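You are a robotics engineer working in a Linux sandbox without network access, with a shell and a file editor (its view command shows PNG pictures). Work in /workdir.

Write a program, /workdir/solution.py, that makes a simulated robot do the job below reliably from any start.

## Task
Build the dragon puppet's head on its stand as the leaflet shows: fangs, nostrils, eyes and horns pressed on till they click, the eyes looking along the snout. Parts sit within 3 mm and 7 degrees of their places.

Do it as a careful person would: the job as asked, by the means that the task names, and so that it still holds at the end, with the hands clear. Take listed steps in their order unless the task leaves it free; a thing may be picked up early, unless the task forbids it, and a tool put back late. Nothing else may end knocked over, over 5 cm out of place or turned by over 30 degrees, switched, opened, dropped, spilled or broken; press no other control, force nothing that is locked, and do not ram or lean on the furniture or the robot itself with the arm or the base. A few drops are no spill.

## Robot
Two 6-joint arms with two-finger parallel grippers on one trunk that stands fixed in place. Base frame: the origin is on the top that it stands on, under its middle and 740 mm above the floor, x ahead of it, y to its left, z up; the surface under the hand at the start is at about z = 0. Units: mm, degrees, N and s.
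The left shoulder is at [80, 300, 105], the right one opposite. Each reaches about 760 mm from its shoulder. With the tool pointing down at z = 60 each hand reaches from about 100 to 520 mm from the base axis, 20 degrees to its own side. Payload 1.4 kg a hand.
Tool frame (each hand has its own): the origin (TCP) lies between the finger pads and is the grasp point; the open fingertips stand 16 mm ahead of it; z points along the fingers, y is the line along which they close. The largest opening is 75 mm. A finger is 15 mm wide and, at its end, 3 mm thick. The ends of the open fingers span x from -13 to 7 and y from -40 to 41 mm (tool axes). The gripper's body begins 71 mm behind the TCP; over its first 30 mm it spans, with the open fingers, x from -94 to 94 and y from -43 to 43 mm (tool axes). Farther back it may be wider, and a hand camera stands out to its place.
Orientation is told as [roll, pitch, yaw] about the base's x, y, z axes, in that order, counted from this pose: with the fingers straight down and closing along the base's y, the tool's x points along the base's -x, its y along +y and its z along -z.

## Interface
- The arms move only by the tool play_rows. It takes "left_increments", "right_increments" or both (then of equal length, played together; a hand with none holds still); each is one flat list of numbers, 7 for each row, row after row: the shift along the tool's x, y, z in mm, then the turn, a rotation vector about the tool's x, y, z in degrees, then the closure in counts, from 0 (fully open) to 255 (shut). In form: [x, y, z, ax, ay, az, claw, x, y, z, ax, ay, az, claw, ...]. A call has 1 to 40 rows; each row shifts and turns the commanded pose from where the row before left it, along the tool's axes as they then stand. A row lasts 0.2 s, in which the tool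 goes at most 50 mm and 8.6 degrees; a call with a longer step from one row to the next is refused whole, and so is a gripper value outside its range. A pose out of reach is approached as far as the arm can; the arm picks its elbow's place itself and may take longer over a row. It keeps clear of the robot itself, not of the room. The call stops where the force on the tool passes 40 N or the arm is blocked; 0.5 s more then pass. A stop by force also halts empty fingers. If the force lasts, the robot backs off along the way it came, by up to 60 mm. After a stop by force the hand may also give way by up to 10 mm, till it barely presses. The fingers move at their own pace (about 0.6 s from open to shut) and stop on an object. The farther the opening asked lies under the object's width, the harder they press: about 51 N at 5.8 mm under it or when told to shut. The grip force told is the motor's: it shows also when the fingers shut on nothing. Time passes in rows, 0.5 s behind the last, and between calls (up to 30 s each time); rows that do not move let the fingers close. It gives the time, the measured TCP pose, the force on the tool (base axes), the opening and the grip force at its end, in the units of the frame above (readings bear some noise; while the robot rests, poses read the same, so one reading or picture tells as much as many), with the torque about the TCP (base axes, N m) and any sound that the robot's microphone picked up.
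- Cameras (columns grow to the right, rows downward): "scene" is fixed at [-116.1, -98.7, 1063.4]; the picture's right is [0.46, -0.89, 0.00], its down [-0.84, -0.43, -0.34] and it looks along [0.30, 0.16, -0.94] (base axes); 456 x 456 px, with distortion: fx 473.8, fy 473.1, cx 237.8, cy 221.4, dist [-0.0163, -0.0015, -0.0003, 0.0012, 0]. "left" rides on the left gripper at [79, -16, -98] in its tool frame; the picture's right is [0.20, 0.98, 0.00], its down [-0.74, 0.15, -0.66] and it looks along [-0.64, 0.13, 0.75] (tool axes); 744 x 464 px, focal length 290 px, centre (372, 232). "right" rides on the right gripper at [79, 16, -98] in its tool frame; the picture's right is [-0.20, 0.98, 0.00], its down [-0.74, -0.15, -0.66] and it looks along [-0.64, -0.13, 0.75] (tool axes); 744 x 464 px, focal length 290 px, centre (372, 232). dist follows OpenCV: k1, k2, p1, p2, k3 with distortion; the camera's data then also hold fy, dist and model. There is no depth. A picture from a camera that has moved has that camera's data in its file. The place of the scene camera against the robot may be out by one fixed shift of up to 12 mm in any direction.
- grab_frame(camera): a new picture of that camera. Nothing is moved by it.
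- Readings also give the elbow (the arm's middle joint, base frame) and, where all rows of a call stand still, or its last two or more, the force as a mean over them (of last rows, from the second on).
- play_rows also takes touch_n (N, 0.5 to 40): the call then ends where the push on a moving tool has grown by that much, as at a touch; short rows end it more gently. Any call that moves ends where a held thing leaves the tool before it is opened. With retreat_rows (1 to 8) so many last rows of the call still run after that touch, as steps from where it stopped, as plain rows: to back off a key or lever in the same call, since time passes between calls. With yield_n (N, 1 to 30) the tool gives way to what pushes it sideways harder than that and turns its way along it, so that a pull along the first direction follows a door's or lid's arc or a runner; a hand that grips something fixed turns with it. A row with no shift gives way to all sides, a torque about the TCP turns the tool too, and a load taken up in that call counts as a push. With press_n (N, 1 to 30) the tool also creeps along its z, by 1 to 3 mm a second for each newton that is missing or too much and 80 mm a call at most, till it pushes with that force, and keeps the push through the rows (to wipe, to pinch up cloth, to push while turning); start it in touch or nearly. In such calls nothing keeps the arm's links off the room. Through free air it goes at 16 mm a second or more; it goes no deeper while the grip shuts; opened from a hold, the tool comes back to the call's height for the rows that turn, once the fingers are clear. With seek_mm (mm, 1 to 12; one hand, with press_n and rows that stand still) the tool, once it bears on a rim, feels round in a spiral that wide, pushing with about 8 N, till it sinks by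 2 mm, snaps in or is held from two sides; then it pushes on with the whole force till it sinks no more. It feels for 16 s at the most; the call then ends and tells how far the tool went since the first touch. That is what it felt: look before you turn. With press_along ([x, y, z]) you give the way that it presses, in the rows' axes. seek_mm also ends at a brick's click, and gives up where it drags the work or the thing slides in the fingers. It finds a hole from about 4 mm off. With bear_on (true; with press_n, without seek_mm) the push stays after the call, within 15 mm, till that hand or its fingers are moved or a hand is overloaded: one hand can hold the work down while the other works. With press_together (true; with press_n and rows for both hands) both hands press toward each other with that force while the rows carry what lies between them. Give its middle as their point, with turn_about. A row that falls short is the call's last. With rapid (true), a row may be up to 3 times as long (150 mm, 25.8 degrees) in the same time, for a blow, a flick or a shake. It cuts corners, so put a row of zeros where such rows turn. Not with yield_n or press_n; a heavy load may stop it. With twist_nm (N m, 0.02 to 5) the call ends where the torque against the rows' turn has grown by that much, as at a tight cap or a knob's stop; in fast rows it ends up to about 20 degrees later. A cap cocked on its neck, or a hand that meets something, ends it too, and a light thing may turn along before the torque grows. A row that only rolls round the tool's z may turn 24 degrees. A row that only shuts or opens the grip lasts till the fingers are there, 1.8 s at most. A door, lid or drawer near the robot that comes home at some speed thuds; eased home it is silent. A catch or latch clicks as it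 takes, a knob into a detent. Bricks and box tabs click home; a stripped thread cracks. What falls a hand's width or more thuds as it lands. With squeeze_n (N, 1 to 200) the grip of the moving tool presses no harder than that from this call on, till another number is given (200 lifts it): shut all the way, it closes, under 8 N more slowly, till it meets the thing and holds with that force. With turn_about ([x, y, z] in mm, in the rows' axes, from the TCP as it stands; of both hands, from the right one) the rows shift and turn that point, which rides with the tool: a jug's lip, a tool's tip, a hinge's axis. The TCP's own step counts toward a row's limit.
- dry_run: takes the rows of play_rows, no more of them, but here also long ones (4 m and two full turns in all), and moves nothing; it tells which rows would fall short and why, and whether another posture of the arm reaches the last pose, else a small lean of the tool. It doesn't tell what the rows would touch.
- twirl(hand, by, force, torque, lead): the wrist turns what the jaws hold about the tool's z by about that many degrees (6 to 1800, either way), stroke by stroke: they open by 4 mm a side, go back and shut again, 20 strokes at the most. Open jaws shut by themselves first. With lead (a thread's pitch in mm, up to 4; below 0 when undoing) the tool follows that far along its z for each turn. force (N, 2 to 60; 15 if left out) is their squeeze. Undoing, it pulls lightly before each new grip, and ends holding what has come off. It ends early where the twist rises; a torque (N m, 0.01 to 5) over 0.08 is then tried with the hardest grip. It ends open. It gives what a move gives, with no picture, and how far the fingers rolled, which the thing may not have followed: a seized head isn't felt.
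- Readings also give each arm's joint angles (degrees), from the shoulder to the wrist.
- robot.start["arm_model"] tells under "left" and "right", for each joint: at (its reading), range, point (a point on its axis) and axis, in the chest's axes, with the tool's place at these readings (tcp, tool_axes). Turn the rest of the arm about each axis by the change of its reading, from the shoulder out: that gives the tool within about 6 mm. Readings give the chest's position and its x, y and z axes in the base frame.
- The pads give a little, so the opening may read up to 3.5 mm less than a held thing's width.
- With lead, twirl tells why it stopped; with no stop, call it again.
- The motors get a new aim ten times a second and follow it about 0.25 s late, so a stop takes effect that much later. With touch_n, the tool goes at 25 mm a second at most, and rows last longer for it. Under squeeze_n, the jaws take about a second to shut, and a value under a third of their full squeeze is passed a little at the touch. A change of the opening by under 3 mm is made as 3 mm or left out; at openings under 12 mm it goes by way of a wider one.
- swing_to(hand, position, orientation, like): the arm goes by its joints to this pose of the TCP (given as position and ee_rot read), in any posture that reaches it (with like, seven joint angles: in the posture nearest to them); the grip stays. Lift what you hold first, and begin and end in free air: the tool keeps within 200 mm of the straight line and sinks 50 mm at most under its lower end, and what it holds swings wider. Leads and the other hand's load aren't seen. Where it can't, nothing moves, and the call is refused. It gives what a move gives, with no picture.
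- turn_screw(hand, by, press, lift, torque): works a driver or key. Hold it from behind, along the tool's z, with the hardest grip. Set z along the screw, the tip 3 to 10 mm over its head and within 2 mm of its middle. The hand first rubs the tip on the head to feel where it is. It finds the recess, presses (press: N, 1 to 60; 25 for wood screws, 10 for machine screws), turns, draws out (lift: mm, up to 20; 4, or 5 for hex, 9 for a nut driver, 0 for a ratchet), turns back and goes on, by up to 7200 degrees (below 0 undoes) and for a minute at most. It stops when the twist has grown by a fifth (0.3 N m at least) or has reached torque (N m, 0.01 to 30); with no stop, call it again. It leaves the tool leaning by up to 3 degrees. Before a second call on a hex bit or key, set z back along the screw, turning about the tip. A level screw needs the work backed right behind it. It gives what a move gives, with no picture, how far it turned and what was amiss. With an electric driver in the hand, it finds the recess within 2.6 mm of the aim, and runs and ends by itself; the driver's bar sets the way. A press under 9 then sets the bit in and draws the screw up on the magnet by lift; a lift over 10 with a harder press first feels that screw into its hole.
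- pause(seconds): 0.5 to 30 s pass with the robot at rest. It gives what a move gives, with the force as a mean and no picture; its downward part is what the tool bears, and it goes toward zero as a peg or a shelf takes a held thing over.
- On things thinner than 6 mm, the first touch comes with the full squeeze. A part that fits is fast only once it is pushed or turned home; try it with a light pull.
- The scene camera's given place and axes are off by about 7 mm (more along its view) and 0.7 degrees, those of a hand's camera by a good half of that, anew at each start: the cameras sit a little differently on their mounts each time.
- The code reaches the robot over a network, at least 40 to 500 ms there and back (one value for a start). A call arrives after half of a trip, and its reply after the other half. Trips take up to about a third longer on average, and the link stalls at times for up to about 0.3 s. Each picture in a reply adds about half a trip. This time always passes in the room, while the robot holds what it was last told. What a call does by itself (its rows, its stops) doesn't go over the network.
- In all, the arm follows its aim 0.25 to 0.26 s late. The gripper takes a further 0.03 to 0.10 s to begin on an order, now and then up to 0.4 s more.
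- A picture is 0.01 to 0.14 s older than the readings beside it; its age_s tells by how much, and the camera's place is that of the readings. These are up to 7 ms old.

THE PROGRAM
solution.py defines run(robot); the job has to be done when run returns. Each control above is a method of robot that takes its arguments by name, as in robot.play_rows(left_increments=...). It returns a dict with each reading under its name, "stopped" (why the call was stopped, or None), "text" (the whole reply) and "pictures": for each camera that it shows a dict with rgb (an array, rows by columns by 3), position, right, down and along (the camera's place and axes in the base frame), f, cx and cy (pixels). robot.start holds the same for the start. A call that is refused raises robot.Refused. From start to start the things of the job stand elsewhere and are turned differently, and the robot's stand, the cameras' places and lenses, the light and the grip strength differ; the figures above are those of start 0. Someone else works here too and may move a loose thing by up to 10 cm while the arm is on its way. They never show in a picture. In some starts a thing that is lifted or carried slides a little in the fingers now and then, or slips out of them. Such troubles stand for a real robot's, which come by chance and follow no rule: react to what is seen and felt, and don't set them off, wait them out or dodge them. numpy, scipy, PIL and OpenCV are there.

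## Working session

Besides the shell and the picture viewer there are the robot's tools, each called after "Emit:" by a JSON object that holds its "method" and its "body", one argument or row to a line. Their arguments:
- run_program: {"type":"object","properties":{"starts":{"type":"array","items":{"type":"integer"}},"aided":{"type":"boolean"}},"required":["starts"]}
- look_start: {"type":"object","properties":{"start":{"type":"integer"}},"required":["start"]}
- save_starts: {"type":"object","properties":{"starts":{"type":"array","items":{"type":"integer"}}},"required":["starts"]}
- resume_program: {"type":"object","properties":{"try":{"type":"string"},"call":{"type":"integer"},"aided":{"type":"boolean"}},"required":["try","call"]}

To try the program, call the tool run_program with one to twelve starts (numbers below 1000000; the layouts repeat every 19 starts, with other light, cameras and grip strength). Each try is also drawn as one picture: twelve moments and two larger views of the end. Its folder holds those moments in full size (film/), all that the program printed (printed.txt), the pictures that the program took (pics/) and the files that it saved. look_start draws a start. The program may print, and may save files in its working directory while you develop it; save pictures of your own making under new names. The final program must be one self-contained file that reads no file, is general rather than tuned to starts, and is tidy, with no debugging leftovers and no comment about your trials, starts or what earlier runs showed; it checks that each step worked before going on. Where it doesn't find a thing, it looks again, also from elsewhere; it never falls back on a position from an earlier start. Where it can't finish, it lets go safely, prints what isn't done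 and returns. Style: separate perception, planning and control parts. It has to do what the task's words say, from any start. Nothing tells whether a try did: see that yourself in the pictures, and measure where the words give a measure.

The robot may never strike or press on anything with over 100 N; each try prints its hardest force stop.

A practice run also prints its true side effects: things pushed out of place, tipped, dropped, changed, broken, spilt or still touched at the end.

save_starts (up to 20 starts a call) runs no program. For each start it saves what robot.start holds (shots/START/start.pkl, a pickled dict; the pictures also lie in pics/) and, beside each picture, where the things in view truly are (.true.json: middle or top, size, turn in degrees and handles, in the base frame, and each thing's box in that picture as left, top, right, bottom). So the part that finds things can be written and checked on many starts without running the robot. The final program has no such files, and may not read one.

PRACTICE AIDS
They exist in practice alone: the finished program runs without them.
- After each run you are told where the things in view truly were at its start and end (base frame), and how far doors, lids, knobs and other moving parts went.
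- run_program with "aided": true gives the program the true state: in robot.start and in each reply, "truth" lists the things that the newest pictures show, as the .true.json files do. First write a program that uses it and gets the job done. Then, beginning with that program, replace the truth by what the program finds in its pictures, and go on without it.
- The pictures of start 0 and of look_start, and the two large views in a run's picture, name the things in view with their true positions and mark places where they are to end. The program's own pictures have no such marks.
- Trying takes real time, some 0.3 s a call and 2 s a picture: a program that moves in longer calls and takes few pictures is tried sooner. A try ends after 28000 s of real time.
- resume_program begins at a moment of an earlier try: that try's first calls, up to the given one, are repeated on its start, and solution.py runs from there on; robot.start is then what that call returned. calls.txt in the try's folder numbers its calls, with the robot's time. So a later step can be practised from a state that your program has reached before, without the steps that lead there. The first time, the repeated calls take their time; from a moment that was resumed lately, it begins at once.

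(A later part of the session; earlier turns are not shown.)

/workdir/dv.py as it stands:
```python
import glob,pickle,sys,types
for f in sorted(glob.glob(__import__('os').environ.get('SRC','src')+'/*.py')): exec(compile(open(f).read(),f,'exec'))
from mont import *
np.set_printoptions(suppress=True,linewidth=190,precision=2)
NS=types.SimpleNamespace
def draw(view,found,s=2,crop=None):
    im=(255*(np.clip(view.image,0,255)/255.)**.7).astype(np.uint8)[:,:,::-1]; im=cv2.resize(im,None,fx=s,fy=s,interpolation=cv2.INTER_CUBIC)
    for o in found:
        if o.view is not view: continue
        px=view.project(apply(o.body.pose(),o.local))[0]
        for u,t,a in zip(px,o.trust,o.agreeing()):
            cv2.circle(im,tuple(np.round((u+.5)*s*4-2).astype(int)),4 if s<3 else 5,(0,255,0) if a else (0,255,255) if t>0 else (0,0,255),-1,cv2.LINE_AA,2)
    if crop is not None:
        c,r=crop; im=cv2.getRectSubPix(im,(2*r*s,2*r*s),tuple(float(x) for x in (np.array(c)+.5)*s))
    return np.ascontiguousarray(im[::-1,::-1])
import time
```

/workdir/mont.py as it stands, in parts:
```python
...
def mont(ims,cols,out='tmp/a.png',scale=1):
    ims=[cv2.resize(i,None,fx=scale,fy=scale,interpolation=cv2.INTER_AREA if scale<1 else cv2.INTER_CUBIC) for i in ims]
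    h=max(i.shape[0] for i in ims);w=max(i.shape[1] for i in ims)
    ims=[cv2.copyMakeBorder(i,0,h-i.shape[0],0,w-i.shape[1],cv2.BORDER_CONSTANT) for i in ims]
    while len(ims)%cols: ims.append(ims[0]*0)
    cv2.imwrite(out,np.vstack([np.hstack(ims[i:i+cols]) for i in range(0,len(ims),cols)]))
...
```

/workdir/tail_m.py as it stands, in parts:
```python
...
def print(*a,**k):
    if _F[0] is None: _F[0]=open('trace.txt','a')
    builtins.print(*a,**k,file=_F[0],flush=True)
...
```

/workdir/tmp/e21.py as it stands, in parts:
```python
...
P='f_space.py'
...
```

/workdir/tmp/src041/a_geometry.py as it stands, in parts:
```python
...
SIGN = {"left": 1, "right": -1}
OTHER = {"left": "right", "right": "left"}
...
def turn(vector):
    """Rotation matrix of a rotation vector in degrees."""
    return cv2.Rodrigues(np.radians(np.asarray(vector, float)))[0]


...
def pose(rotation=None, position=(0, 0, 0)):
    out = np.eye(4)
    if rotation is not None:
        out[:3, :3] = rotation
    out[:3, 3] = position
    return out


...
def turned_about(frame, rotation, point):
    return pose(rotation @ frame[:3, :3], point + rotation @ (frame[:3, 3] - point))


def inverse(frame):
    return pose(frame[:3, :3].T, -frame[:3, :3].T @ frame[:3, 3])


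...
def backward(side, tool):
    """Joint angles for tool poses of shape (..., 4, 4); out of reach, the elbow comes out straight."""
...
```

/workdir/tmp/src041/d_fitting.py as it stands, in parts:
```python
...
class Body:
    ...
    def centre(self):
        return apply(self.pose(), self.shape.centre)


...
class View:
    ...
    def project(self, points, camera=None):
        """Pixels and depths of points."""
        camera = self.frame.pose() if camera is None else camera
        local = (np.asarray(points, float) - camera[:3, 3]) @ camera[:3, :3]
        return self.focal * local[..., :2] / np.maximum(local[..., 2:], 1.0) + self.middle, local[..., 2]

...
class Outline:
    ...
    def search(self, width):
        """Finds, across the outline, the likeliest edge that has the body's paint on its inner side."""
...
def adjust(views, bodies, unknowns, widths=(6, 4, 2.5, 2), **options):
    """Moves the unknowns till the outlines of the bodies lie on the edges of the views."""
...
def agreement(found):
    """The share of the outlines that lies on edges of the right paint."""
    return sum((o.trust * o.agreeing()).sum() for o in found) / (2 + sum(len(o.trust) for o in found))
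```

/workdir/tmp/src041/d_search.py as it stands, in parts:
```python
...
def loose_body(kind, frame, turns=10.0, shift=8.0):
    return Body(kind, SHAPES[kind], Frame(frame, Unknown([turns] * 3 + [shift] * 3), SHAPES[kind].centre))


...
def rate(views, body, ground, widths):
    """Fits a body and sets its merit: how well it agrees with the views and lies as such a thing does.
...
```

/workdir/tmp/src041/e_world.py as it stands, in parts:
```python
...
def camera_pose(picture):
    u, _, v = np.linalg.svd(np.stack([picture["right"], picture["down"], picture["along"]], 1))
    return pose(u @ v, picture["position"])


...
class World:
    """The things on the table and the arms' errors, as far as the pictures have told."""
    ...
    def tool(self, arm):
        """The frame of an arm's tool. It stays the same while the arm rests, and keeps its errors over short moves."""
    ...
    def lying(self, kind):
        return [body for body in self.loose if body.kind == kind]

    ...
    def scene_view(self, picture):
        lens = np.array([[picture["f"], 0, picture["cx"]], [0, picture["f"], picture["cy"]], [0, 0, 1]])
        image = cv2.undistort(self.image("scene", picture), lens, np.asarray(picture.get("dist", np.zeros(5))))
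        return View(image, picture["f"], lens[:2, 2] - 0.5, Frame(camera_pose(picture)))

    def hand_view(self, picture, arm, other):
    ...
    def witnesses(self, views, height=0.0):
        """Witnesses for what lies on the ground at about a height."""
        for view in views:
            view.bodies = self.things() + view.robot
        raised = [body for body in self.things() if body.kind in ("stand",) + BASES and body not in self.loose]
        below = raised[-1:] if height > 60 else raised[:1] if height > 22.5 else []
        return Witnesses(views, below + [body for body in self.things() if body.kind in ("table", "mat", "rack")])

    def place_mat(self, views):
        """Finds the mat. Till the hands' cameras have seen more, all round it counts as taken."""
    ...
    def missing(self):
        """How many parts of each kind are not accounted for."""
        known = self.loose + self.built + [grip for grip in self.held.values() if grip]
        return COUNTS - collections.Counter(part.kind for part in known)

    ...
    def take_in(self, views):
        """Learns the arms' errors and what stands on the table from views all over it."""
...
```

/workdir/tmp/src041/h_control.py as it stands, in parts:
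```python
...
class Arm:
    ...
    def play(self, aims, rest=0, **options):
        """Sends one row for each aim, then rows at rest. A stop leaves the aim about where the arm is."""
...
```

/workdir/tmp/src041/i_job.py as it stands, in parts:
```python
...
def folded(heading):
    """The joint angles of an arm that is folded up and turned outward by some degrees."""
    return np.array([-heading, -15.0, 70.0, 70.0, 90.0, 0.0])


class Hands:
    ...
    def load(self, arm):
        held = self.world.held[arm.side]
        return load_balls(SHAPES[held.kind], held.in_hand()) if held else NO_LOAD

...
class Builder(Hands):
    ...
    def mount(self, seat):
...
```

```bash
cd /workdir && cat src/d_fitting.py
```

```text
# ======================================================================
# Perception: fitting outlines to the edges in pictures
# ======================================================================

class Unknown:
    """Numbers to be estimated, with what is believed of them beforehand."""

    def __init__(self, spread, expected=0.0):
        spread = np.asarray(spread, float)
        self.weight = np.diag(spread ** -2.0)
        self.expected = expected + np.zeros(len(spread))
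        self.value = self.expected.copy()
        self.covariance = np.diag(spread ** 2.0)

    def hold(self, loosening):
        """Takes the estimate as the belief from now on, less sure by the given spread."""
        self.expected = self.value.copy()
        self.weight = np.linalg.inv(self.covariance + np.diag(np.square(loosening)))


def twists(axes, points):
    """Motion (turn, shift of the origin) for one degree about each axis through its point."""
    return np.radians(np.vstack([axes.T, np.cross(points, axes).T]))


def slides(axes):
    return np.vstack([np.zeros((3, len(axes))), axes.T])


class Frame:
    """A pose that may ride on a parent, and may be off by an unknown turn about a pivot and a shift."""

    def __init__(self, nominal, error=None, pivot=(0, 0, 0), parent=None):
        self.nominal, self.error, self.parent = nominal, error, parent
        self.pivot = apply(nominal, pivot)

    def local(self):
        if self.error is None:
            return self.nominal
        return shifted(turned_about(self.nominal, turn(self.error.value[:3]), self.pivot), self.error.value[3:])

    def pose(self):
        return self.local() if self.parent is None else self.parent.pose() @ self.local()

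    def rates(self):
        """For each unknown, how the frame moves with it."""
        out = [] if self.parent is None else self.parent.rates()
        if self.error is not None:
            above = np.eye(4) if self.parent is None else self.parent.pose()
            axes = above[:3, :3].T
            pivot = apply(above, self.pivot + self.error.value[3:])
            out = out + [(self.error, np.hstack([twists(axes, pivot), slides(axes)]))]
        return out


class ArmErrors:
    """How an arm and its camera truly lie against their readings."""

    def __init__(self, side, mount):
        self.side, self.mount = side, mount
        self.offsets = Unknown([1.5, 1.5, 1.5, 4.0, 3.0, 6.0])
        self.footing = Unknown([1.0, 1.0, 0.01, 15.0, 15.0, 10.0])
        self.sag = Unknown([0.001, 0.02, 0.02, 0.08, 0.08, 0.001], [0, 0.04, 0.03, 0.25, 0.25, 0])
        self.slack = Unknown([0.05, 0.03, 0.001, 0.07, 0.07, 0.05], [0.11, 0.02, 0, 0.21, 0.2, 0.02])
        self.flange = Unknown([0.7, 0.7, 0.7])
        self.seating = Unknown([0.4, 0.4, 0.4, 4.0, 4.0, 4.0])
        self.ground = Frame(np.eye(4), self.footing, arm_base(side))
        self.unknowns = [self.offsets, self.footing, self.sag, self.slack, self.flange, self.seating]

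    def loading(self, joints, headings=0.0):
        """Each joint's load, and to which side of its backlash (-1 to 1) the load or its last move has put it."""
        load = weight_torques(self.side, joints)
        return load, np.tanh(load / 0.25 - headings * np.array([3.0, 1.0, 0.0, 0.2, 0.2, 2.0]))

    def bend(self, load, lean):
        return self.offsets.value + self.sag.value * load + self.slack.value * lean

    def chain(self, true_joints):
        ground = self.ground.pose()
        tool, points, axes = forward(self.side, true_joints)
        return ground @ tool @ pose(None, self.flange.value), apply(ground, points), axes @ ground[:3, :3].T

    def chain_at(self, joints):
        """Tool poses and joint places for readings of the joints."""
        return self.chain(joints + self.bend(*self.loading(joints)))

    def joints_for(self, tools, headings=0.0):
        """The readings at which the tool truly has these poses."""
        true_joints = backward(self.side, inverse(self.ground.pose()) @ tools @ pose(None, -self.flange.value))
        roughly = true_joints - self.offsets.value - self.sag.value * weight_torques(self.side, true_joints)
        return true_joints - self.bend(*self.loading(roughly, headings))


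class ToolFrame:
    """The true pose of a tool at one reading of its joints."""

    def __init__(self, errors, joints, headings, play=0.0, spread=0.08):
        self.errors, self.joints, self.headings = errors, joints, headings
        self.load, self.lean = errors.loading(joints, headings)
        self.play = Unknown([spread] * 6, play)
        self.cache = None, None

    def chain(self):
        joints = self.joints + self.errors.bend(self.load, self.lean) + self.play.value
        key = np.r_[joints, self.errors.footing.value, self.errors.flange.value].tobytes()
        if self.cache[0] != key:
            self.cache = key, self.errors.chain(joints)
        return self.cache[1]

    def pose(self):
        return self.chain()[0]

    def readings_for(self, tools):
        """The readings that take the tool from here through some nearby poses."""
        rough = self.errors.joints_for(tools, self.headings) - self.play.value
        headings, out = self.headings, []
        for before, after in zip([self.joints, *rough], rough):
            headings = np.clip(headings + (after - before) / 0.12, -1, 1)
            out.append(headings)
        return self.errors.joints_for(tools, np.array(out)) - self.play.value

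    def rates(self):
        tool, points, axes = self.chain()
        e, joint = self.errors, twists(axes, points)
        return e.ground.rates() + [(e.offsets, joint), (e.sag, joint * self.load), (e.slack, joint * self.lean),
                                   (e.flange, slides(tool[:3, :3].T)), (self.play, joint)]


class Body:
    """A shape at a place.

    A part also has the merit with which it was recognised, and tells whether its pose is sure,
    on which seat it sits, how far it stands out of that and is spun on it, and whether it is home there.
    """
    merit, sure, seat, rise, spin, home = 0.0, True, None, 0.0, 0.0, False

    def __init__(self, kind, shape, frame):
        self.kind, self.shape, self.frame = kind, shape, frame

    def pose(self):
        return self.frame.pose()

    def centre(self):
        return apply(self.pose(), self.shape.centre)


def tint(colour):
    """Redness and blueness against green, and brightness, all as logarithms."""
    log = np.log(colour + 4.0)
    return np.stack([log[..., 0] - log[..., 1], log[..., 2] - log[..., 1], np.log(colour.mean(-1) + 4.0)], -1)


def likeness(tints, paint):
    """How much (0 to 1) tints look like a paint."""
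    (red, blue), end, width, darkest, brightest = PAINTS[paint]
    a, b, light = tints[..., 0] - red, tints[..., 1] - blue, tints[..., 2]
    da, db = end[0] - red, end[1] - blue
    share = np.clip((a * da + b * db) / (da * da + db * db), 0, 1)
    beyond = np.maximum(0, np.maximum(math.log(darkest) - light, light - math.log(brightest + 4)))
    distance = ((a - share * da) ** 2 + (b - share * db) ** 2) / width ** 2 + (beyond / 0.3) ** 2
    return 1 / (1 + distance * distance * distance)


class View:
    """A picture with its camera's frame and the bodies that were there when it was taken."""

    def __init__(self, image, focal, middle, frame, bodies=(), tool=None):
        self.image, self.focal, self.middle = image, focal, np.asarray(middle, float)
        self.frame, self.bodies, self.tool = frame, list(bodies), tool
        self.size, self.focus = np.array(image.shape[1::-1]), None

    def eye(self):
        return self.frame.pose()[:3, 3]

    def project(self, points, camera=None):
        """Pixels and depths of points."""
        camera = self.frame.pose() if camera is None else camera
        local = (np.asarray(points, float) - camera[:3, 3]) @ camera[:3, :3]
        return self.focal * local[..., :2] / np.maximum(local[..., 2:], 1.0) + self.middle, local[..., 2]

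    def interest(self, points):
        """How much (0 to 1) each point matters: if the view has a focus, those near it matter most."""
        return 1.0 if self.focus is None else 0.1 + 0.9 / (1 + (norm(points - self.focus) / 35) ** 4)

    def frames(self, pixels, depth, border=4):
        return (depth > 15) & (pixels >= border).all(-1) & (pixels < self.size - 1 - border).all(-1)

    def colours(self, pixels):
        shape = pixels.shape[:-1]
        if not pixels.size:
            return np.zeros(shape + (3,), np.float32)
        maps = pixels.reshape(-1, shape[-1], 2).astype(np.float32)
        found = cv2.remap(self.image, maps, None, cv2.INTER_LINEAR, borderMode=cv2.BORDER_REPLICATE)
        return found.reshape(shape + (3,))


def hidden(eye, points, placed, skip=None, owners=None):
    """Which points cannot be seen from eye; placed lists (shape, pose). A point's own hull is passed over."""
    out = np.zeros(len(points), bool)
    lengths = norm(points - eye)
    rays = (points - eye) / lengths[:, None]

    def near(centre, radius):
        along = np.clip(rays @ (centre - eye), 0, lengths)
        return norm(eye + rays * along[:, None] - centre) < radius

    for index, (shape, frame) in enumerate(placed):
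        close = near(apply(frame, shape.centre), shape.radius) & ~out
        if not close.any():
            continue
        back = inverse(frame)
        local, local_eye = apply(back, points), apply(back, eye)
        for number, hull in enumerate(shape.hulls):
            test = close & ~out
            if len(shape.hulls) > 1:
                test &= near(apply(frame, hull.centre), hull.radius)
            if index == skip:
                test &= owners != number
            if test.any():
                out[test] = hull.blocks(local_eye, local[test])
    return out


def spread_over(lengths, step, most):
    """Evenly spread places on pieces of these lengths laid end to end: on which piece each is, and how far along it."""
    ends = np.cumsum(np.r_[0, lengths])
    step = max(step, ends[-1] / most)
    along = np.arange(step / 2, ends[-1], step)
    piece = np.searchsorted(ends, along) - 1
    return piece, (along - ends[piece]) / lengths[piece]


class Outline:
    """Points on the visible outline of a body in a view, and the picture's edges next to them."""

    def __init__(self, view, body, placed, spacing=3.0, most=260):
        self.view, self.body = view, body
        camera, frame = view.frame.pose(), body.pose()
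        eye = apply(inverse(frame), camera[:3, 3])
        features = body.shape.hulls + body.shape.marks
        pieces = [feature.outline(eye) + (number,) for number, feature in enumerate(features) if feature.paint]
        start, end, inside = (np.vstack([piece[k] for piece in pieces]) for k in range(3))
        owner = np.concatenate([np.full(len(piece[0]), piece[3]) for piece in pieces])
        sight = (start + end) / 2 - eye
        lengths = view.focal * norm(np.cross(end - start, sight)) / np.maximum((sight * sight).sum(1), 100.0)
        edge, share = spread_over(lengths, spacing / 2, 8 * most)
        local = start[edge] + (end - start)[edge] * share[:, None]
        points = apply(frame, local)
        pixels, depth = view.project(points, camera)
        keep = np.unique(spread_over(view.frames(pixels, depth) * view.interest(points), 2.0, most)[0])
        start, end, inside, owner = (each[edge[keep]] for each in (start, end, inside, owner))
        local, points, pixels, depth = local[keep], points[keep], pixels[keep], depth[keep]
        outward = unit(np.cross(end - start, local - eye))
        outward = (outward * np.where(((local - inside) * outward).sum(1) < 0, -1, 1)[:, None]) @ frame[:3, :3].T
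        lifted = points + 1.2 * unit(camera[:3, 3] - points)
        aside = outward * (1.6 * depth / view.focal * (owner < len(body.shape.hulls)))[:, None]
        own = next((k for k, (shape, other) in enumerate(placed)
                    if shape is body.shape and np.array_equal(other, frame)), None)
        both_sides = np.vstack([lifted + aside, lifted - aside])
        shown = ~hidden(camera[:3, 3], both_sides, placed, own, np.tile(owner, 2)).reshape(2, -1).any(0)
        self.local, self.pixels = local[shown], pixels[shown]
        self.normals = unit((outward[shown] @ camera[:3, :3])[:, :2])
        self.paints = np.array([feature.paint or "" for feature in features])[owner[shown]]
        self.offsets, self.trust = np.zeros((2, shown.sum()))

    def search(self, width):
        """Finds, across the outline, the likeliest edge that has the body's paint on its inner side."""
        if not len(self.local):
            return self
        grain = 0.5 if width < 7 else 1.0
        steps = np.arange(-math.ceil(width) - 3, math.ceil(width) + 3.01, grain)
        lines = self.pixels[:, None] + self.normals[:, None] * steps[:, None]
        along = (self.normals @ [[0, 1], [-1, 0]])[:, None] * 0.8
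        colour = sum(self.view.colours(lines + k * along) for k in (-1, 0, 1)) / 3
        one, two = int(1 / grain), int(2 / grain)
        change = np.zeros_like(colour)
        change[:, one:-one] = colour[:, 2 * one:] - colour[:, :-2 * one]
        grey = change.mean(-1, keepdims=True)
        strength = np.sqrt(0.7 * grey[..., 0] ** 2 + ((change - grey) ** 2).sum(-1))
        tints, like = tint(colour), np.zeros(strength.shape)
        for paint in set(self.paints):
            like[self.paints == paint] = likeness(tints[self.paints == paint], paint)
        core, outer = slice(two, -two), like[:, 2 * two:].copy()
        # In the shade, white takes on the tint of the table.
        like[self.paints == "white"] += 0.35 * likeness(tints[self.paints == "white"], "shaded")
        inner = np.minimum(np.maximum(like[:, :-2 * two], like[:, two - one:-two - one] * 0.5), 1)
        contrast = strength[:, core] / (colour[:, core].mean(-1) + 40)
        peak = ((strength[:, core] >= strength[:, two - 1:-two - 1])
                & (strength[:, core] > strength[:, two + 1:len(steps) - two + 1]))
        quality = peak * inner * (1 - 0.6 * outer) * contrast ** 2 / (contrast ** 2 + 0.1 ** 2)
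        best = (quality * np.exp(-0.5 * (steps[core] / (0.7 * width)) ** 2)).argmax(1)
        rows = np.arange(len(best))
        low, mid, high = (strength[rows, best + two + k * one] for k in (-1, 0, 1))
        peak = 0.5 * (low - high) / np.minimum(low - 2 * mid + high, -1e-6)
        self.offsets = steps[best + two] + np.clip(peak, -0.6, 0.6)
        self.trust = np.where(quality[rows, best] > 0.12, quality[rows, best], 0)
        self.targets = self.pixels + self.normals * self.offsets[:, None]
        return self

    def misfit(self):
        """How far the outline lies beyond the edges (pixels), and how that grows as the body moves."""
        camera = self.view.frame.pose()
        points = apply(self.body.pose(), self.local)
        pixels, depth = self.view.project(points, camera)
        flat = (pixels - self.view.middle) / self.view.focal
        pull = np.c_[self.normals, -(self.normals * flat).sum(1)] * (self.view.focal / np.maximum(depth, 1))[:, None]
        pull = pull @ camera[:3, :3].T
        return ((pixels - self.targets) * self.normals).sum(1), np.c_[np.cross(points, pull), pull]

    def agreeing(self, within=1.2):
        return (self.trust > 0) & (np.abs(self.offsets) < within)


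def outlines(view, bodies, width, **options):
    """The searched outlines of those bodies that show in the view. The ground hides only what lies deep in it."""
    placed = [(body.shape, shifted(body.pose(), -2.5 * Z * (body.kind in ("table", "mat")))) for body in view.bodies]
    camera, out = view.frame.pose(), []
    for body in bodies:
        if body not in view.bodies:
            continue
        local = apply(inverse(camera), body.centre())
        if (np.abs(local[:2]) - 1.6 * body.shape.radius < local[2] * view.size / view.focal * 0.55).all():
            outline = Outline(view, body, placed, **options)
            if len(outline.local):
                out.append(outline.search(width))
    return out


class Equations:
    """Normal equations of a least-squares step in some unknowns."""

    def __init__(self, unknowns):
        self.unknowns = list({id(unknown): unknown for unknown in unknowns}.values())
        ends = np.cumsum([0] + [len(unknown.value) for unknown in self.unknowns])
        self.slots = {id(u): slice(a, b) for u, a, b in zip(self.unknowns, ends, ends[1:])}
        self.matrix, self.gradient = np.zeros((ends[-1], ends[-1])), np.zeros(ends[-1])
        for unknown in self.unknowns:
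            slot = self.slots[id(unknown)]
            self.matrix[slot, slot] = unknown.weight
            self.gradient[slot] = unknown.weight @ (unknown.value - unknown.expected)

    def motion(self, frame):
        out = np.zeros((6, len(self.gradient)))
        for unknown, rate in frame.rates():
            if id(unknown) in self.slots:
                out[:, self.slots[id(unknown)]] += rate
        return out

    def add(self, misfit, rows, weights, motion):
        used = np.nonzero(np.abs(motion).max(0) > 1e-9)[0]
        motion, weighted = motion[:, used], rows.T * weights
        self.matrix[np.ix_(used, used)] += motion.T @ (weighted @ rows) @ motion
        self.gradient[used] += motion.T @ (weighted @ misfit)

    def solve(self):
        covariance = np.linalg.inv(self.matrix)
        step = -covariance @ self.gradient
        for unknown in self.unknowns:
            slot = self.slots[id(unknown)]
            unknown.value = unknown.value + step[slot]
            unknown.covariance = covariance[slot, slot]


def edge_weights(outline, misfit, scale):
    """Weights of an outline's edges. Their errors are alike, so many count for less than their number."""
    weights = outline.trust / (1 + (misfit / scale) ** 2) ** 2
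    return weights / (0.35 ** 2 + 0.1 * scale ** 2) / (1 + weights.sum() / 60)


def adjust(views, bodies, unknowns, widths=(6, 4, 2.5, 2), **options):
    """Moves the unknowns till the outlines of the bodies lie on the edges of the views."""
    found = []
    for width in widths:
        found = [outline for view in views for outline in outlines(view, bodies, width, **options)]
        for scale in (width, 0.6 * width, 0.4 * width):
            equations = Equations(unknowns)
            cameras = {id(view): equations.motion(view.frame) for view in views}
            for outline in found:
                misfit, rows = outline.misfit()
                motion = equations.motion(outline.body.frame) - cameras[id(outline.view)]
                equations.add(misfit, rows, edge_weights(outline, misfit, scale), motion)
            equations.solve()
    for outline in found:
        outline.offsets = -outline.misfit()[0]
    return found


def best_start(views, bodies, error, starts, widths=(10, 6, 4, 2.5)):
    """Fits an error from several starts. Another than the first is believed only if it is clearly better."""
    believed, options = error.expected, []
    for start in starts:
        error.expected = error.value = believed + start
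        found = adjust(views, bodies, [error], widths, most=150)
        options.append((sum((o.trust * o.agreeing() - 0.15).sum() for o in found), error.value))
    support, value = max(options, key=lambda option: option[0])
    if support > 1.3 * max(options[0][0], 0) + 6:
        error.expected = error.value = value
    else:
        error.expected, error.value = believed, options[0][1]


def gone(found, view, body):
    """Whether a view that should show a body shows nothing of it."""
    own = [outline for outline in found if outline.view is view and outline.body is body]
    return sum(len(outline.trust) for outline in own) > 15 and agreement(own) < 0.04


def agreement(found):
    """The share of the outlines that lies on edges of the right paint."""
    return sum((o.trust * o.agreeing()).sum() for o in found) / (2 + sum(len(o.trust) for o in found))
```

```bash
cd /workdir && cat src/h_control.py; sed -n 120,227p src/a_geometry.py
```

```text
# ======================================================================
# Control
# ======================================================================

STICTION = np.array([0.07, 0.13, 0.13, 0.1, 0.1, 0.1])


class Rig:
    """The robot, with the newest readings of both arms. clicked tells whether the part in work has clicked on."""

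    def __init__(self, robot):
        self.robot, self.clicked, self.time = robot, False, robot.start["t"]
        self.arms = {side: Arm(self, side, robot.start) for side in SIDES}

    def ask(self, control, **arguments):
        try:
            return getattr(self.robot, control)(**arguments)
        except self.robot.Refused as refusal:
            raise Trouble(f"{control} was refused: {refusal}") from refusal

    def call(self, control, **arguments):
        reply = self.ask(control, **arguments)
        for arm in self.arms.values():
            arm.read(reply)
        self.time, heard = reply["t"], str(reply.get("heard"))
        self.clicked = (self.clicked or "snap" in heard) and "pop" not in heard
        return reply

    def picture(self, camera):
        return self.ask("grab_frame", camera=camera)["pictures"][camera]


class Friction:
    """How far each joint stays behind its aim: by a droop and, against the way that it moves, by stiction."""

    def __init__(self):
        self.state = np.c_[np.zeros(6), STICTION]
        self.covariance = np.tile(np.diag([0.6, 0.04]) ** 2, (6, 1, 1))

    def lag(self, ways):
        return self.state[:, 0] + ways * self.state[:, 1]

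    def doubt(self, spread):
        self.covariance += np.diag([spread, 0.01]) ** 2

    def learn(self, ways, lags):
        rows = np.c_[np.abs(ways), ways]
        spread = (self.covariance * rows[:, None]).sum(-1)
        gain = spread / ((rows * spread).sum(1) + (STICTION * 0.8) ** 2)[:, None]
        self.state += gain * (lags - self.lag(ways))[:, None]
        self.state = np.clip(self.state, [-2.5, 0.02], [2.5, 0.8])
        self.covariance -= gain[:, :, None] * spread[:, None]


def ways_of(steps, least):
    return np.sign(steps) * (np.abs(steps) > least)


class Arm:
    """One arm, driven by its joint angles. aim is where the motors were last told to go."""

    def __init__(self, rig, side, start):
        self.rig, self.side = rig, side
        self.turned_at, self.headings, self.claw = read_joints(start, side), np.zeros(6), 0.0
        self.idle_forces = collections.deque([5.0] * 3, 41)
        self.read(start)
        self.start_afresh()

    def start_afresh(self):
        self.aim, self.friction = self.joints.copy(), Friction()

    def read(self, reply):
        self.force, self.moment = (np.array(reply[f"{self.side}_{name}"]) for name in ("contact_force", "moment"))
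        self.opening, self.joints = reply[self.side + "_opening"], read_joints(reply, self.side)
        step = self.joints - self.turned_at
        moved = np.abs(step) > 0.07
        self.headings = np.where(moved, np.clip(self.headings + step / 0.12, -1, 1), self.headings)
        self.turned_at = np.where(moved, self.joints, self.turned_at)

    def strain(self):
        """By how much (N) the force on the tool passes what the joints' friction explains."""
        return norm(self.force) - 2.8 - 1.5 * np.median(self.idle_forces)

    def short_of(self, joints):
        """How far (mm, degrees) the tool is from where other joint angles would put it."""
        return np.array(gap(*forward(self.side, np.array([self.joints, joints]))[0]))

    def increments(self, aims):
        """The argument with the rows that take the arm's aim through some more."""
        tools = forward(self.side, np.vstack([self.aim, aims]))[0]
        steps = np.linalg.inv(tools[:-1]) @ tools[1:]
        rows = np.c_[steps[:, :3, 3], turn_vector(steps), np.full(len(steps), self.claw)]
        return {self.side + "_increments": rows.ravel().tolist()}

    def may_go(self, joints):
        """Whether the robot would let the arm go straight to a posture."""
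        return "fall short" not in self.rig.ask("dry_run", **self.increments(joints + self.friction.lag(0.0)))["text"]

    def play(self, aims, rest=0, **options):
        """Sends one row for each aim, then rows at rest. A stop leaves the aim about where the arm is."""
        aims = np.vstack([aims] + [aims[-1]] * rest)
        aims = np.clip(aims, JOINT_LOW - [0, 0, 12, 0, 6, 0], JOINT_HIGH + [0, 0, 0, 0, 6, 0])
        for first in range(0, len(aims), 40):
            sent = np.vstack([self.aim, aims[first:first + 40]])
            reply = self.rig.call("play_rows", **self.increments(sent[1:]), **options)
            self.aim = sent[-1]
            if reply["stopped"]:
                for arm in self.rig.arms.values():
                    if arm is self or arm.side in reply["stopped"]:
                        arm.start_afresh()
                raise Blocked(f"the {self.side} arm was stopped: {reply['stopped']}")
            if "out of reach" in reply["text"]:
                self.cut_short(sent, reply["text"])
                raise OutOfReach(f"a pose is out of the {self.side} arm's reach")

    def cut_short(self, sent, text):
        """Finds the aim anew after a row has fallen short. If the arm pushes, the aim still lies beyond it."""
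        told = re.search(r"out of reach.*?row (\d+).*?short by ([\d.]+) mm", text)
        if not told or self.strain() < 0:
            return self.start_afresh()
        before, meant = row = sent[int(told[1]) - 1:][:2]
        self.aim = meant + (before - meant) * min(float(told[2]) / (gap(*forward(self.side, row)[0])[0] + 1e-6), 1)

    def paced(self, start, end, step, easing=0.0):
        """Aims from start to end, at most step (mm) apart and closer near the ends."""
        fine = between(start, end, 2.0)
        tools = forward(self.side, fine)[0]
        relative = np.linalg.inv(tools[:-1]) @ tools[1:]
        length = np.max([norm(relative[:, :3, 3]), norm(turn_vector(relative)) * 5.5,
                         stretch(fine[:-1], fine[1:]) * 0.6], 0) + 1e-9
        along = np.cumsum(length) - length / 2
        pace = np.minimum(step, 4 + easing * np.minimum(along, along[-1] - along)) if easing else step
        clock = np.r_[0, np.cumsum(length / pace)]
        shares = np.interp(np.linspace(0, clock[-1], math.ceil(clock[-1]) + 1)[1:], clock, np.linspace(0, 1, len(fine)))
        return start + (end - start) * shares[:, None]

    def arrive(self, path, ways, doubt):
        """Ends a move through free air: learns how the joints lag, or backs off if the arm has met something."""
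        self.idle_forces.append(norm(self.force))
        if self.strain() > (1.5 if self.short_of(path[-1])[0] > 3.5 else 5.0):
            trail = np.vstack([between(a, b, 6.0) for a, b in zip(path, path[1:])])
            back = trail[max(np.argmin(stretch(trail, self.joints)) - 4, 0)]
            self.play(self.paced(self.aim, back + self.friction.lag(0.0), 10.0), rest=2)
            raise Blocked(f"the {self.side} arm has met something")
        self.friction.doubt(doubt)
        if self.strain() < 0:
            self.friction.learn(ways, self.aim - self.joints)
            # Short rows that the robot cuts to keep clear of itself go untold, and leave the true aim behind.
            if (self.short_of(self.aim) > [10.5, 1.6]).any():
                self.start_afresh()

    def follow(self, path, step=42.0):
        """Goes along the corners of a path of the joints and comes to rest."""
        ways = ways_of(np.diff(path, axis=0), 0.4)
        corners = [self.aim] + [joints + self.friction.lag(way) for joints, way in zip(path[1:], ways)]
        self.play(np.vstack([self.paced(a, b, step, 0.7) for a, b in zip(corners, corners[1:])]), rest=2)
        self.headings = np.where(ways[-1] != 0, ways[-1], self.headings)
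        self.arrive(path, ways[-1], 0.3)

    def glide(self, path, free=True):
        """Goes through closely spaced postures, making up for friction. Unless it is free, it may touch things."""
        start = anchor = self.joints
        ways, aims = np.zeros(6), []
        for joints in path:
            moving = np.abs(joints - anchor) > 0.03
            ways, anchor = np.where(moving, np.sign(joints - anchor), ways), np.where(moving, joints, anchor)
            aims.append(joints + self.friction.lag(ways))
        self.play(np.vstack([self.paced(self.aim, aims[0], 10.0), *aims[1:]]), rest=3)
        if free:
            self.arrive([start, *path], ways, 0.04 + 0.002 * stretch(start, path[-1]))

    def settle(self, joints, within):
        """Corrects till the tool is within so many mm of where these joints put it."""
        for _ in range(3):
            now, goal = forward(self.side, np.array([self.joints, joints]))[0]
            there = norm((goal - now)[:3, 3] * [1, 1, 0.5]) < within and gap(now, goal)[1] < 0.3 + within
            if there or self.strain() > 0:
                return
            self.glide(between(self.joints, joints, 3.0)[1:])
        if self.strain() < 0 and (self.short_of(joints) > [4.5, 2.0]).any():
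            self.start_afresh()
            raise OutOfReach(f"the {self.side} arm is held back")

    def push(self, joints, beyond):
        """Aims beyond a posture, so that the soft joints push. The rows are long enough for a cut to be told."""
        self.play(self.paced(self.aim, joints + beyond + self.friction.lag(np.tanh(beyond / 0.3)), 11.0), rest=2)

    def relax(self, joints):
        self.push(joints, np.zeros(6))

    def holds(self, width):
        return max(width - 4.5, 1.0) < self.opening < width + 2.0

    def grip(self, opening, squeeze=200):
        self.claw = float(np.clip(255 * (1 - opening / FULL_OPENING), 0, 255))
        self.play(self.aim[None], rest=2, squeeze_n=squeeze)
def gap(a, b):
    """Distance and angle between two poses."""
    return norm(a[:3, 3] - b[:3, 3]), norm(turn_vector(a[:3, :3].T @ b[:3, :3]))


def arm_base(side):
    return ARM_BASE * [1, SIGN[side], 1]


def forward(side, joints):
    """Tool poses, and points and axes of the six joints, for joint angles of shape (..., 6)."""
    s = SIGN[side]
    q = np.radians(joints)[..., None]
    heading = -s * q[..., 0, :]
    out = np.cos(heading) * X + np.sin(heading) * Y
    across = np.cos(heading) * Y - np.sin(heading) * X

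    def leaning(angle):
        return np.sin(angle) * out + np.cos(angle) * Z

    pitch = q[..., 1, :] + q[..., 2, :] + q[..., 3, :]
    base = arm_base(side) + 0 * out
    shoulder = base + SHOULDER * out
    elbow = shoulder + UPPER_ARM * leaning(q[..., 1, :])
    wrist = elbow + FOREARM * leaning(q[..., 1, :] + q[..., 2, :] - math.radians(ELBOW_BEND))
    hand = wrist + WRIST * leaning(pitch)
    swing, roll = s * (q[..., 4, :] - math.pi / 2), -s * q[..., 5, :]
    hinge = leaning(pitch + math.pi / 2)
    z = np.cos(swing) * leaning(pitch) + np.sin(swing) * across
    sideways = np.cos(swing) * across - np.sin(swing) * leaning(pitch)
    x = np.cos(roll) * hinge + np.sin(roll) * sideways
    y = np.cos(roll) * sideways - np.sin(roll) * hinge
    tool = np.zeros(out.shape[:-1] + (4, 4))
    tool[..., :3, :] = np.stack([x, y, z, hand + HAND * z + TCP_OFFSET * x], -1)
    tool[..., 3, 3] = 1
    points = np.stack([base, shoulder, elbow, wrist, hand, hand], -2)
    axes = np.stack([-s * Z + 0 * out, across, across, across, -s * hinge, -s * z], -2)
    return tool, points, axes


def backward(side, tool):
    """Joint angles for tool poses of shape (..., 4, 4); out of reach, the elbow comes out straight."""
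    s = SIGN[side]
    x, z = tool[..., :3, 0], tool[..., :3, 2]
    hand = tool[..., :3, 3] - HAND * z - TCP_OFFSET * x - arm_base(side)
    heading = np.arctan2(hand[..., 1], hand[..., 0])
    cos, sin = np.cos(heading), np.sin(heading)
    z_out, z_across = z[..., 0] * cos + z[..., 1] * sin, z[..., 1] * cos - z[..., 0] * sin
    x_out, x_across = x[..., 0] * cos + x[..., 1] * sin, x[..., 1] * cos - x[..., 0] * sin
    swing = np.arcsin(np.clip(z_across, -1, 1))
    pitch = np.arctan2(z_out, z[..., 2]) % (2 * math.pi)
    x_along = x_out * np.sin(pitch) + x[..., 2] * np.cos(pitch)
    roll = np.arctan2(np.cos(swing) * x_across - np.sin(swing) * x_along,
                      x_out * np.cos(pitch) - x[..., 2] * np.sin(pitch))
    reach = np.hypot(hand[..., 0], hand[..., 1]) - SHOULDER - WRIST * np.sin(pitch)
    height = hand[..., 2] - WRIST * np.cos(pitch)
    bend = np.arccos(np.clip((reach ** 2 + height ** 2 - UPPER_ARM ** 2 - FOREARM ** 2)
                             / (2 * UPPER_ARM * FOREARM), -1, 1))
    shoulder = np.arctan2(reach, height) - np.arctan2(FOREARM * np.sin(bend), UPPER_ARM + FOREARM * np.cos(bend))
    elbow = bend + math.radians(ELBOW_BEND)
    return np.degrees(np.stack([-s * heading, shoulder, elbow, pitch - shoulder - elbow,
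                                math.pi / 2 + s * swing, -s * roll], -1))


def joint_margin(joints):
    return np.minimum(joints - JOINT_LOW, JOINT_HIGH - joints).min(-1)


def joint_torques(chain, point, force):
    """Torques (N m) that a force at a point of the tool puts on the joints."""
    _, points, axes = chain
    lever = np.asarray(point)[..., None, :] - points
    return (np.cross(lever, np.asarray(force)[..., None, :]) * axes).sum(-1) / 1000


def weight_torques(side, joints):
    """Torques (N m) of the arm's own weight."""
    tool, points, axes = forward(side, joints)
    _, shoulder, elbow, wrist, hand, _ = np.moveaxis(points, -2, 0)
    camera = tool[..., :3, 3] + tool[..., :3, :3] @ [79.0, 0.0, -98.0]
    masses = ((1.0, (shoulder + 2 * elbow) / 3, 2), (1.0, (elbow + 2 * wrist) / 3, 3), (0.4, hand, 4),
              (0.7, hand + 70 * tool[..., :3, 2], 6), (0.08, camera, 6))
    total = 0
    for mass, centre, joints_before in masses:
        torque = (np.cross(centre[..., None, :] - points, -Z) * axes).sum(-1)
        total = total + mass * 9.81e-3 * torque * (np.arange(6) < joints_before)
    return total


def frames_along(z, towards):
    """Rotations with the given z axes whose x axes lie as near as can be to towards."""
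    z = unit(z)
    y = unit(np.cross(z, towards))
    return np.stack([np.cross(y, z), y, np.broadcast_to(z, y.shape)], -1)


def poses(rotations, positions):
    out = np.zeros(np.broadcast_shapes(rotations.shape[:-2], np.shape(positions)[:-1]) + (4, 4))
    out[..., :3, :3], out[..., :3, 3], out[..., 3, 3] = rotations, positions, 1
    return out


def moved_by(frames, shifts):
    return poses(frames[..., :3, :3], frames[..., :3, 3] + shifts)


def turns_about(axis, angles):
    return Rotation.from_rotvec(np.asarray(angles, float)[:, None] * axis, degrees=True).as_matrix()
```

```bash
cd /workdir && cat > up.py <<'EOF'
"offline world from an unaided run's pictures"
from dv import *
import json,re,time,os
class Pics:
    def __init__(s,run):
        s.run=run; s.files=sorted(glob.glob(f'runs/{run}/pics/*.png'),key=lambda f:int(re.search(r'pics/(\d+)',f)[1]))
        s.items=[(int(re.search(r'pics/(\d+)',f)[1]),re.search(r'_(\w+)\.png',f.split('/')[-1])[1],f) for f in s.files]
    def pic(s,f): return dict(json.load(open(f[:-4]+'.json')),rgb=cv2.imread(f)[:,:,::-1])
    def world(s):
        w=World(pickle.load(open('shots/0/start.pkl','rb')))
        for side,e in w.errors.items(): e.mount[:3,3]=[79,-16*SIGN[side],-98]
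        w.place_mat([w.scene_view(s.pic(f'runs/{s.run}/pics/000_scene.png'))]); return w
    def views(s,w,lo,hi,opening=75.0):
        out=[]
        for n,side,f in s.items:
            if lo<=n<=hi and side!='scene':
                p=s.pic(f); j=backward(side,camera_pose(p)@inverse(w.errors[side].mount))
                arm=NS(side=side,joints=j,headings=np.zeros(6),opening=opening); other=NS(side=OTHER[side],joints=folded(40),headings=np.zeros(6),opening=75.0)
                v=w.hand_view(p,arm,other); v.n=n; out.append(v)
        return out
    def surveyed(s,hi):
        w=s.world(); w.take_in(s.views(w,1,hi)); return w
def show(bodies):
    for b in bodies: print(f'  {b.kind:8}',b.centre().round(1),'x',b.pose()[:3,0].round(2),'z',b.pose()[:3,2].round(2),f'merit {b.merit:.2f}')
EOF
grep -n grab_frame runs/042_start3002/calls.txt | head -50 | awk '{printf "%s ",$1}'; echo; ls runs/042_start3002/pics/*.png | sed 's/.*\///' | sort -n | head -60 | tr '\n' ' '; echo; ls runs/042_start3003/pics/*.png | sed 's/.*\///' | sort -n | head -40 | tr '\n' ' '; echo; cat runs/042_start3003/printed.txt; tail -1 runs/042_start3003/calls.txt; cat runs/042_start3006/printed.txt; tail -1 runs/042_start3006/calls.txt
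```

```text
4:4 6:6 8:8 10:10 12:12 14:14 16:16 18:18 20:20 22:22 24:24 26:26 29:29 31:31 33:33 35:35 37:37 39:39 41:41 43:43 45:45 47:47 50:50 52:52 54:54 58:58 60:60 64:64 67:67 69:69 72:72 77:77 78:78 80:80 81:81 84:84 85:85 89:89 90:90 94:94 96:96 99:99 102:102 104:104 109:109 112:112 114:114 117:117 120:120 125:125 
000_left.png 000_right.png 000_scene.png 006_left.png 008_left.png 011_left.png 013_left.png 016_left.png 019_left.png 021_left.png 024_left.png 027_left.png 029_left.png 032_left.png 035_left.png 039_right.png 041_right.png 044_right.png 046_right.png 049_right.png 052_right.png 055_right.png 057_right.png 060_right.png 063_right.png 067_left.png 070_left.png 072_left.png 078_left.png 080_left.png 085_left.png 088_left.png 091_left.png 094_right.png 100_left.png 101_right.png 103_left.png 104_right.png 108_left.png 109_right.png 113_left.png 114_right.png 119_left.png 122_left.png 125_left.png 129_left.png 131_left.png 136_left.png 140_left.png 142_left.png 146_right.png 149_right.png 155_left.png 156_right.png 161_left.png 162_right.png 168_left.png 169_right.png 174_left.png 175_right.png 
000_left.png 000_right.png 000_scene.png 006_left.png 008_left.png 012_left.png 014_left.png 017_left.png 019_left.png 022_left.png 025_left.png 027_left.png 030_left.png 034_right.png 037_right.png 039_right.png 042_right.png 045_right.png 047_right.png 050_right.png 053_right.png 055_right.png 058_right.png 061_right.png 064_right.png 068_left.png 071_left.png 073_left.png 077_left.png 080_left.png 082_left.png 086_left.png 089_left.png 092_right.png 098_left.png 099_right.png 101_left.png 102_right.png 108_left.png 109_right.png 
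Trying anew: the eye is no longer there.
Trying anew: the right arm was stopped: stopped in row 13 (right hand): the held thing left the tool; the commanded pose is now the measured one.
Trying anew: the ear is not where it was.
Giving up: no ear is in sight. Not done: ear, horn, horn, frill.
1698 4448.8 s play_rows
Trying anew: the right arm has met something.
Trying anew: the left arm has met something.
Giving up: no frill is in sight. Not done: frill.
1752 4198.7 s play_rows
```

```bash
cd /workdir && export OMP_NUM_THREADS=1 OPENBLAS_NUM_THREADS=1 && cat > tmp/u1.py <<'EOF'
from up import *
run,hi=sys.argv[1],int(sys.argv[2])
t=time.time(); P=Pics(run); w=P.surveyed(hi); print(run,time.time()-t); show(w.landmarks+w.loose); print(w.missing())
import rp
open(f'tmp/w_{run}.pkl','wb').write(pickle.dumps(dict(err={s:[u.value for u in e.unknowns] for s,e in w.errors.items()},gains=w.gains,land=[(b.kind,b.pose()) for b in w.landmarks],loose=[(b.kind,b.pose(),b.merit) for b in w.loose])))
EOF
(PYTHONPATH=.:$PYTHONPATH python3 tmp/u1.py 042_start3002 63 > tmp/o1.txt 2>&1 &  PYTHONPATH=.:$PYTHONPATH python3 tmp/u1.py 042_start3003 64 > tmp/o2.txt 2>&1; wait); cat tmp/o1.txt tmp/o2.txt
```

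```text
042_start3002 97.0462121963501
  mat      [338.4  89.8   4.5] x [ 1. -0.  0.] z [-0.  0.  1.] merit 0.00
  leaflet  [613.   88.1 124.5] x [ 0.87 -0.   -0.5 ] z [ 0.5  -0.    0.87] merit 0.75
  stand    [358.5  89.8  41.6] x [ 0.  1. -0.] z [-0.  0.  1.] merit 0.73
  rack     [ 426.1 -200.6   14.9] x [-0. -1. -0.] z [ 0.02 -0.    1.  ] merit 0.61
  skull    [429.3 373.5  43.9] x [ 0.  1. -0.] z [-0.  0.  1.] merit 0.64
  jaw      [334.3 366.8  28.3] x [ 0.  1. -0.] z [0. 0. 1.] merit 0.74
  tongue   [194.2 435.7  15.7] x [-0.5  -0.86 -0.12] z [-0.28  0.03  0.96] merit 0.64
  frill    [ 452.4 -200.5   46.2] x [-0. -1. -0.] z [ 0. -0.  1.] merit 0.60
  crest    [ 397.6 -150.4   30.9] x [0. 1. 0.] z [-0.01 -0.    1.  ] merit 0.71
  ear      [ 397.3 -275.3   35.8] x [ 0.   -1.    0.01] z [-0.01  0.01  1.  ] merit 0.89
  ear      [ 397.6 -225.3   35.7] x [-0.01  1.   -0.01] z [-0.01  0.01  1.  ] merit 0.88
  pin      [316.5 -66.   15.9] x [ 0.06 -0.15  0.99] z [-0.94  0.31  0.1 ] merit 0.90
  horn     [ 234.5 -211.9   16.2] x [0.12 0.07 0.99] z [ 0.96  0.26 -0.14] merit 0.89
  horn     [ 283.  -105.2   16.2] x [-0.02  0.15  0.99] z [-0.61  0.78 -0.13] merit 0.86
  nostril  [ 315.6 -166.9   16. ] x [-0.96 -0.28 -0.01] z [-0.   -0.02  1.  ] merit 0.80
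  nostril  [ 138.6 -187.9    6.4] x [ 0.73 -0.68 -0.01] z [ 0.01 -0.    1.  ] merit 0.55
  fang     [205.   38.8  15.5] x [-0.01 -0.    1.  ] z [ 0.72 -0.69  0.  ] merit 0.82
  fang     [287.4 333.4  15.4] x [-0.07  0.06  1.  ] z [ 0.55  0.83 -0.01] merit 0.80
  fang     [503.8 376.9   6.7] x [0.09 0.05 0.99] z [-0.99  0.12  0.09] merit 0.70
  eye      [ 325.1 -272.8   22.8] x [-0.93  0.37 -0.01] z [-0.01 -0.    1.  ] merit 0.66
  fang     [197.1 290.1  15.7] x [-0.14  0.02  0.99] z [ 0.06  1.   -0.01] merit 0.64
  eye      [ 344.7 -367.5   13.2] x [-0.1  -1.    0.01] z [-0.02  0.01  1.  ] merit 0.53
Counter()
042_start3003 96.85289168357849
  mat      [359.6  -3.1   4.4] x [ 1. -0.  0.] z [-0.  0.  1.] merit 0.00
  leaflet  [630.6   3.5 125.5] x [ 0.87 -0.02 -0.5 ] z [ 0.5  -0.01  0.87] merit 0.76
  stand    [380.   -3.5  41.4] x [ 0.  1. -0.] z [-0.  0.  1.] merit 0.68
  rack     [ 448.6 -292.9   14.3] x [0.01 1.   0.  ] z [ 0.01 -0.    1.  ] merit 0.63
  skull    [488.5 360.1  38.6] x [-0.49  0.87  0.04] z [0.54 0.27 0.8 ] merit 0.52
  jaw      [355.7 273.6  28.3] x [0. 1. 0.] z [ 0. -0.  1.] merit 0.80
  tongue   [215.8 278.8  14.7] x [ 0.56 -0.83  0.  ] z [0.01 0.01 1.  ] merit 0.83
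  frill    [ 473.9 -293.6   46.2] x [-0. -1. -0.] z [-0. -0.  1.] merit 0.59
  crest    [ 419.1 -243.6   30.8] x [ 0.  1. -0.] z [-0.02  0.    1.  ] merit 0.76
  ear      [ 419.  -318.5   35.6] x [ 0.01 -1.    0.01] z [-0.02  0.01  1.  ] merit 0.89
  ear      [ 418.8 -368.6   35.8] x [ 0.01 -1.    0.01] z [-0.02  0.01  1.  ] merit 0.85
  pin      [ 186.5 -181.2   11.2] x [-0.27  0.01  0.96] z [0.96 0.09 0.27] merit 0.75
  horn     [ 341.3 -461.6    6.5] x [-0.3   0.15  0.94] z [-0.76 -0.63 -0.14] merit 0.58
  nostril  [ 346.7 -338.9   16.1] x [ 0.86  0.51 -0.01] z [-0.    0.02  1.  ] merit 0.79
  nostril  [ 142.5 -228.3    6.4] x [0.46 0.89 0.02] z [-0.01 -0.02  1.  ] merit 0.54
  fang     [290.4 -50.7  15.6] x [0.28 0.11 0.95] z [-0.43  0.9   0.02] merit 0.85
  fang     [264.7 -58.9  15.9] x [-0.16 -0.    0.99] z [0.14 0.99 0.02] merit 0.81
  fang     [244.3 196.6  15.7] x [0.05 0.03 1.  ] z [-0.95  0.31  0.03] merit 0.79
  eye      [ 379.9 -277.2   22.6] x [-0.99 -0.14 -0.03] z [-0.02 -0.01  1.  ] merit 0.70
  eye      [ 216.8 -393.5   22.7] x [ 0.91  0.41 -0.01] z [ 0.01 -0.    1.  ] merit 0.59
  fang     [201.8 -65.9   9.5] x [-0.39 -0.02  0.92] z [0.91 0.16 0.39] merit 0.56
  horn     [ 386.  -458.8    6.4] x [-0.17 -0.2   0.96] z [-0.97  0.2  -0.13] merit 0.50
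Counter()
```

```bash
cd /workdir && export OMP_NUM_THREADS=1 OPENBLAS_NUM_THREADS=1 && cat >> up.py <<'EOF'
def restored(run):
    P=Pics(run); w=P.world(); d=pickle.load(open(f'tmp/w_{run}.pkl','rb'))
    for s,e in w.errors.items():
        for u,v in zip(e.unknowns,d['err'][s]): u.value=v
    w.gains=d['gains']; w.landmarks=[loose_body(k,p) for k,p in d['land']]; w.mat=w.landmarks[0]; w.stand=next(b for b in w.landmarks if b.kind=='stand')
    w.loose=[]
    for k,p,m in d['loose']: w.loose.append(loose_body(k,p)); w.loose[-1].merit=m
    w.unexplored=[]
    return P,w
EOF
cat > tmp/u2.py <<'EOF'
from up import *
P,w=restored('042_start3002')
body=w.lying('tongue')[0]; w.loose=[b for b in w.loose if b.kind not in('jaw','tongue')]
views=P.views(w,119,125); w.witnesses(views); ims=[]
for flip in (0,180):
    b=loose_body('tongue',turned_about(body.pose(),turn(flip*body.pose()[:3,2]),body.centre()),8.0,4.0)
    rate(views,b,w.ground,(12,8,5,3,2)); show([b])
    for v in views: v.bodies.append(b)
    found=adjust(views,[b],[b.frame.error]+[v.tool.play for v in views],(3,2))
    print([ (round(agreement([o]),2),len(o.trust)) for o in found])
    for v in views:
        ims.append(draw(v,found,2,(v.project(b.centre())[0],130))); v.bodies.remove(b); v.tool.play.value=v.tool.play.expected
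mont(ims,3,scale=0.9)
EOF
PYTHONPATH=.:$PYTHONPATH python3 tmp/u2.py
```

```text
  tongue   [194.5 436.8  15.3] x [-0.5  -0.86 -0.12] z [-0.25  0.01  0.97] merit 0.52
[(np.float64(0.53), 179), (np.float64(0.53), 221), (np.float64(0.43), 199)]
  tongue   [195.  437.8  15.4] x [0.5  0.86 0.12] z [-0.25  0.01  0.97] merit 0.50
[(np.float64(0.48), 175), (np.float64(0.49), 221), (np.float64(0.41), 197)]
```

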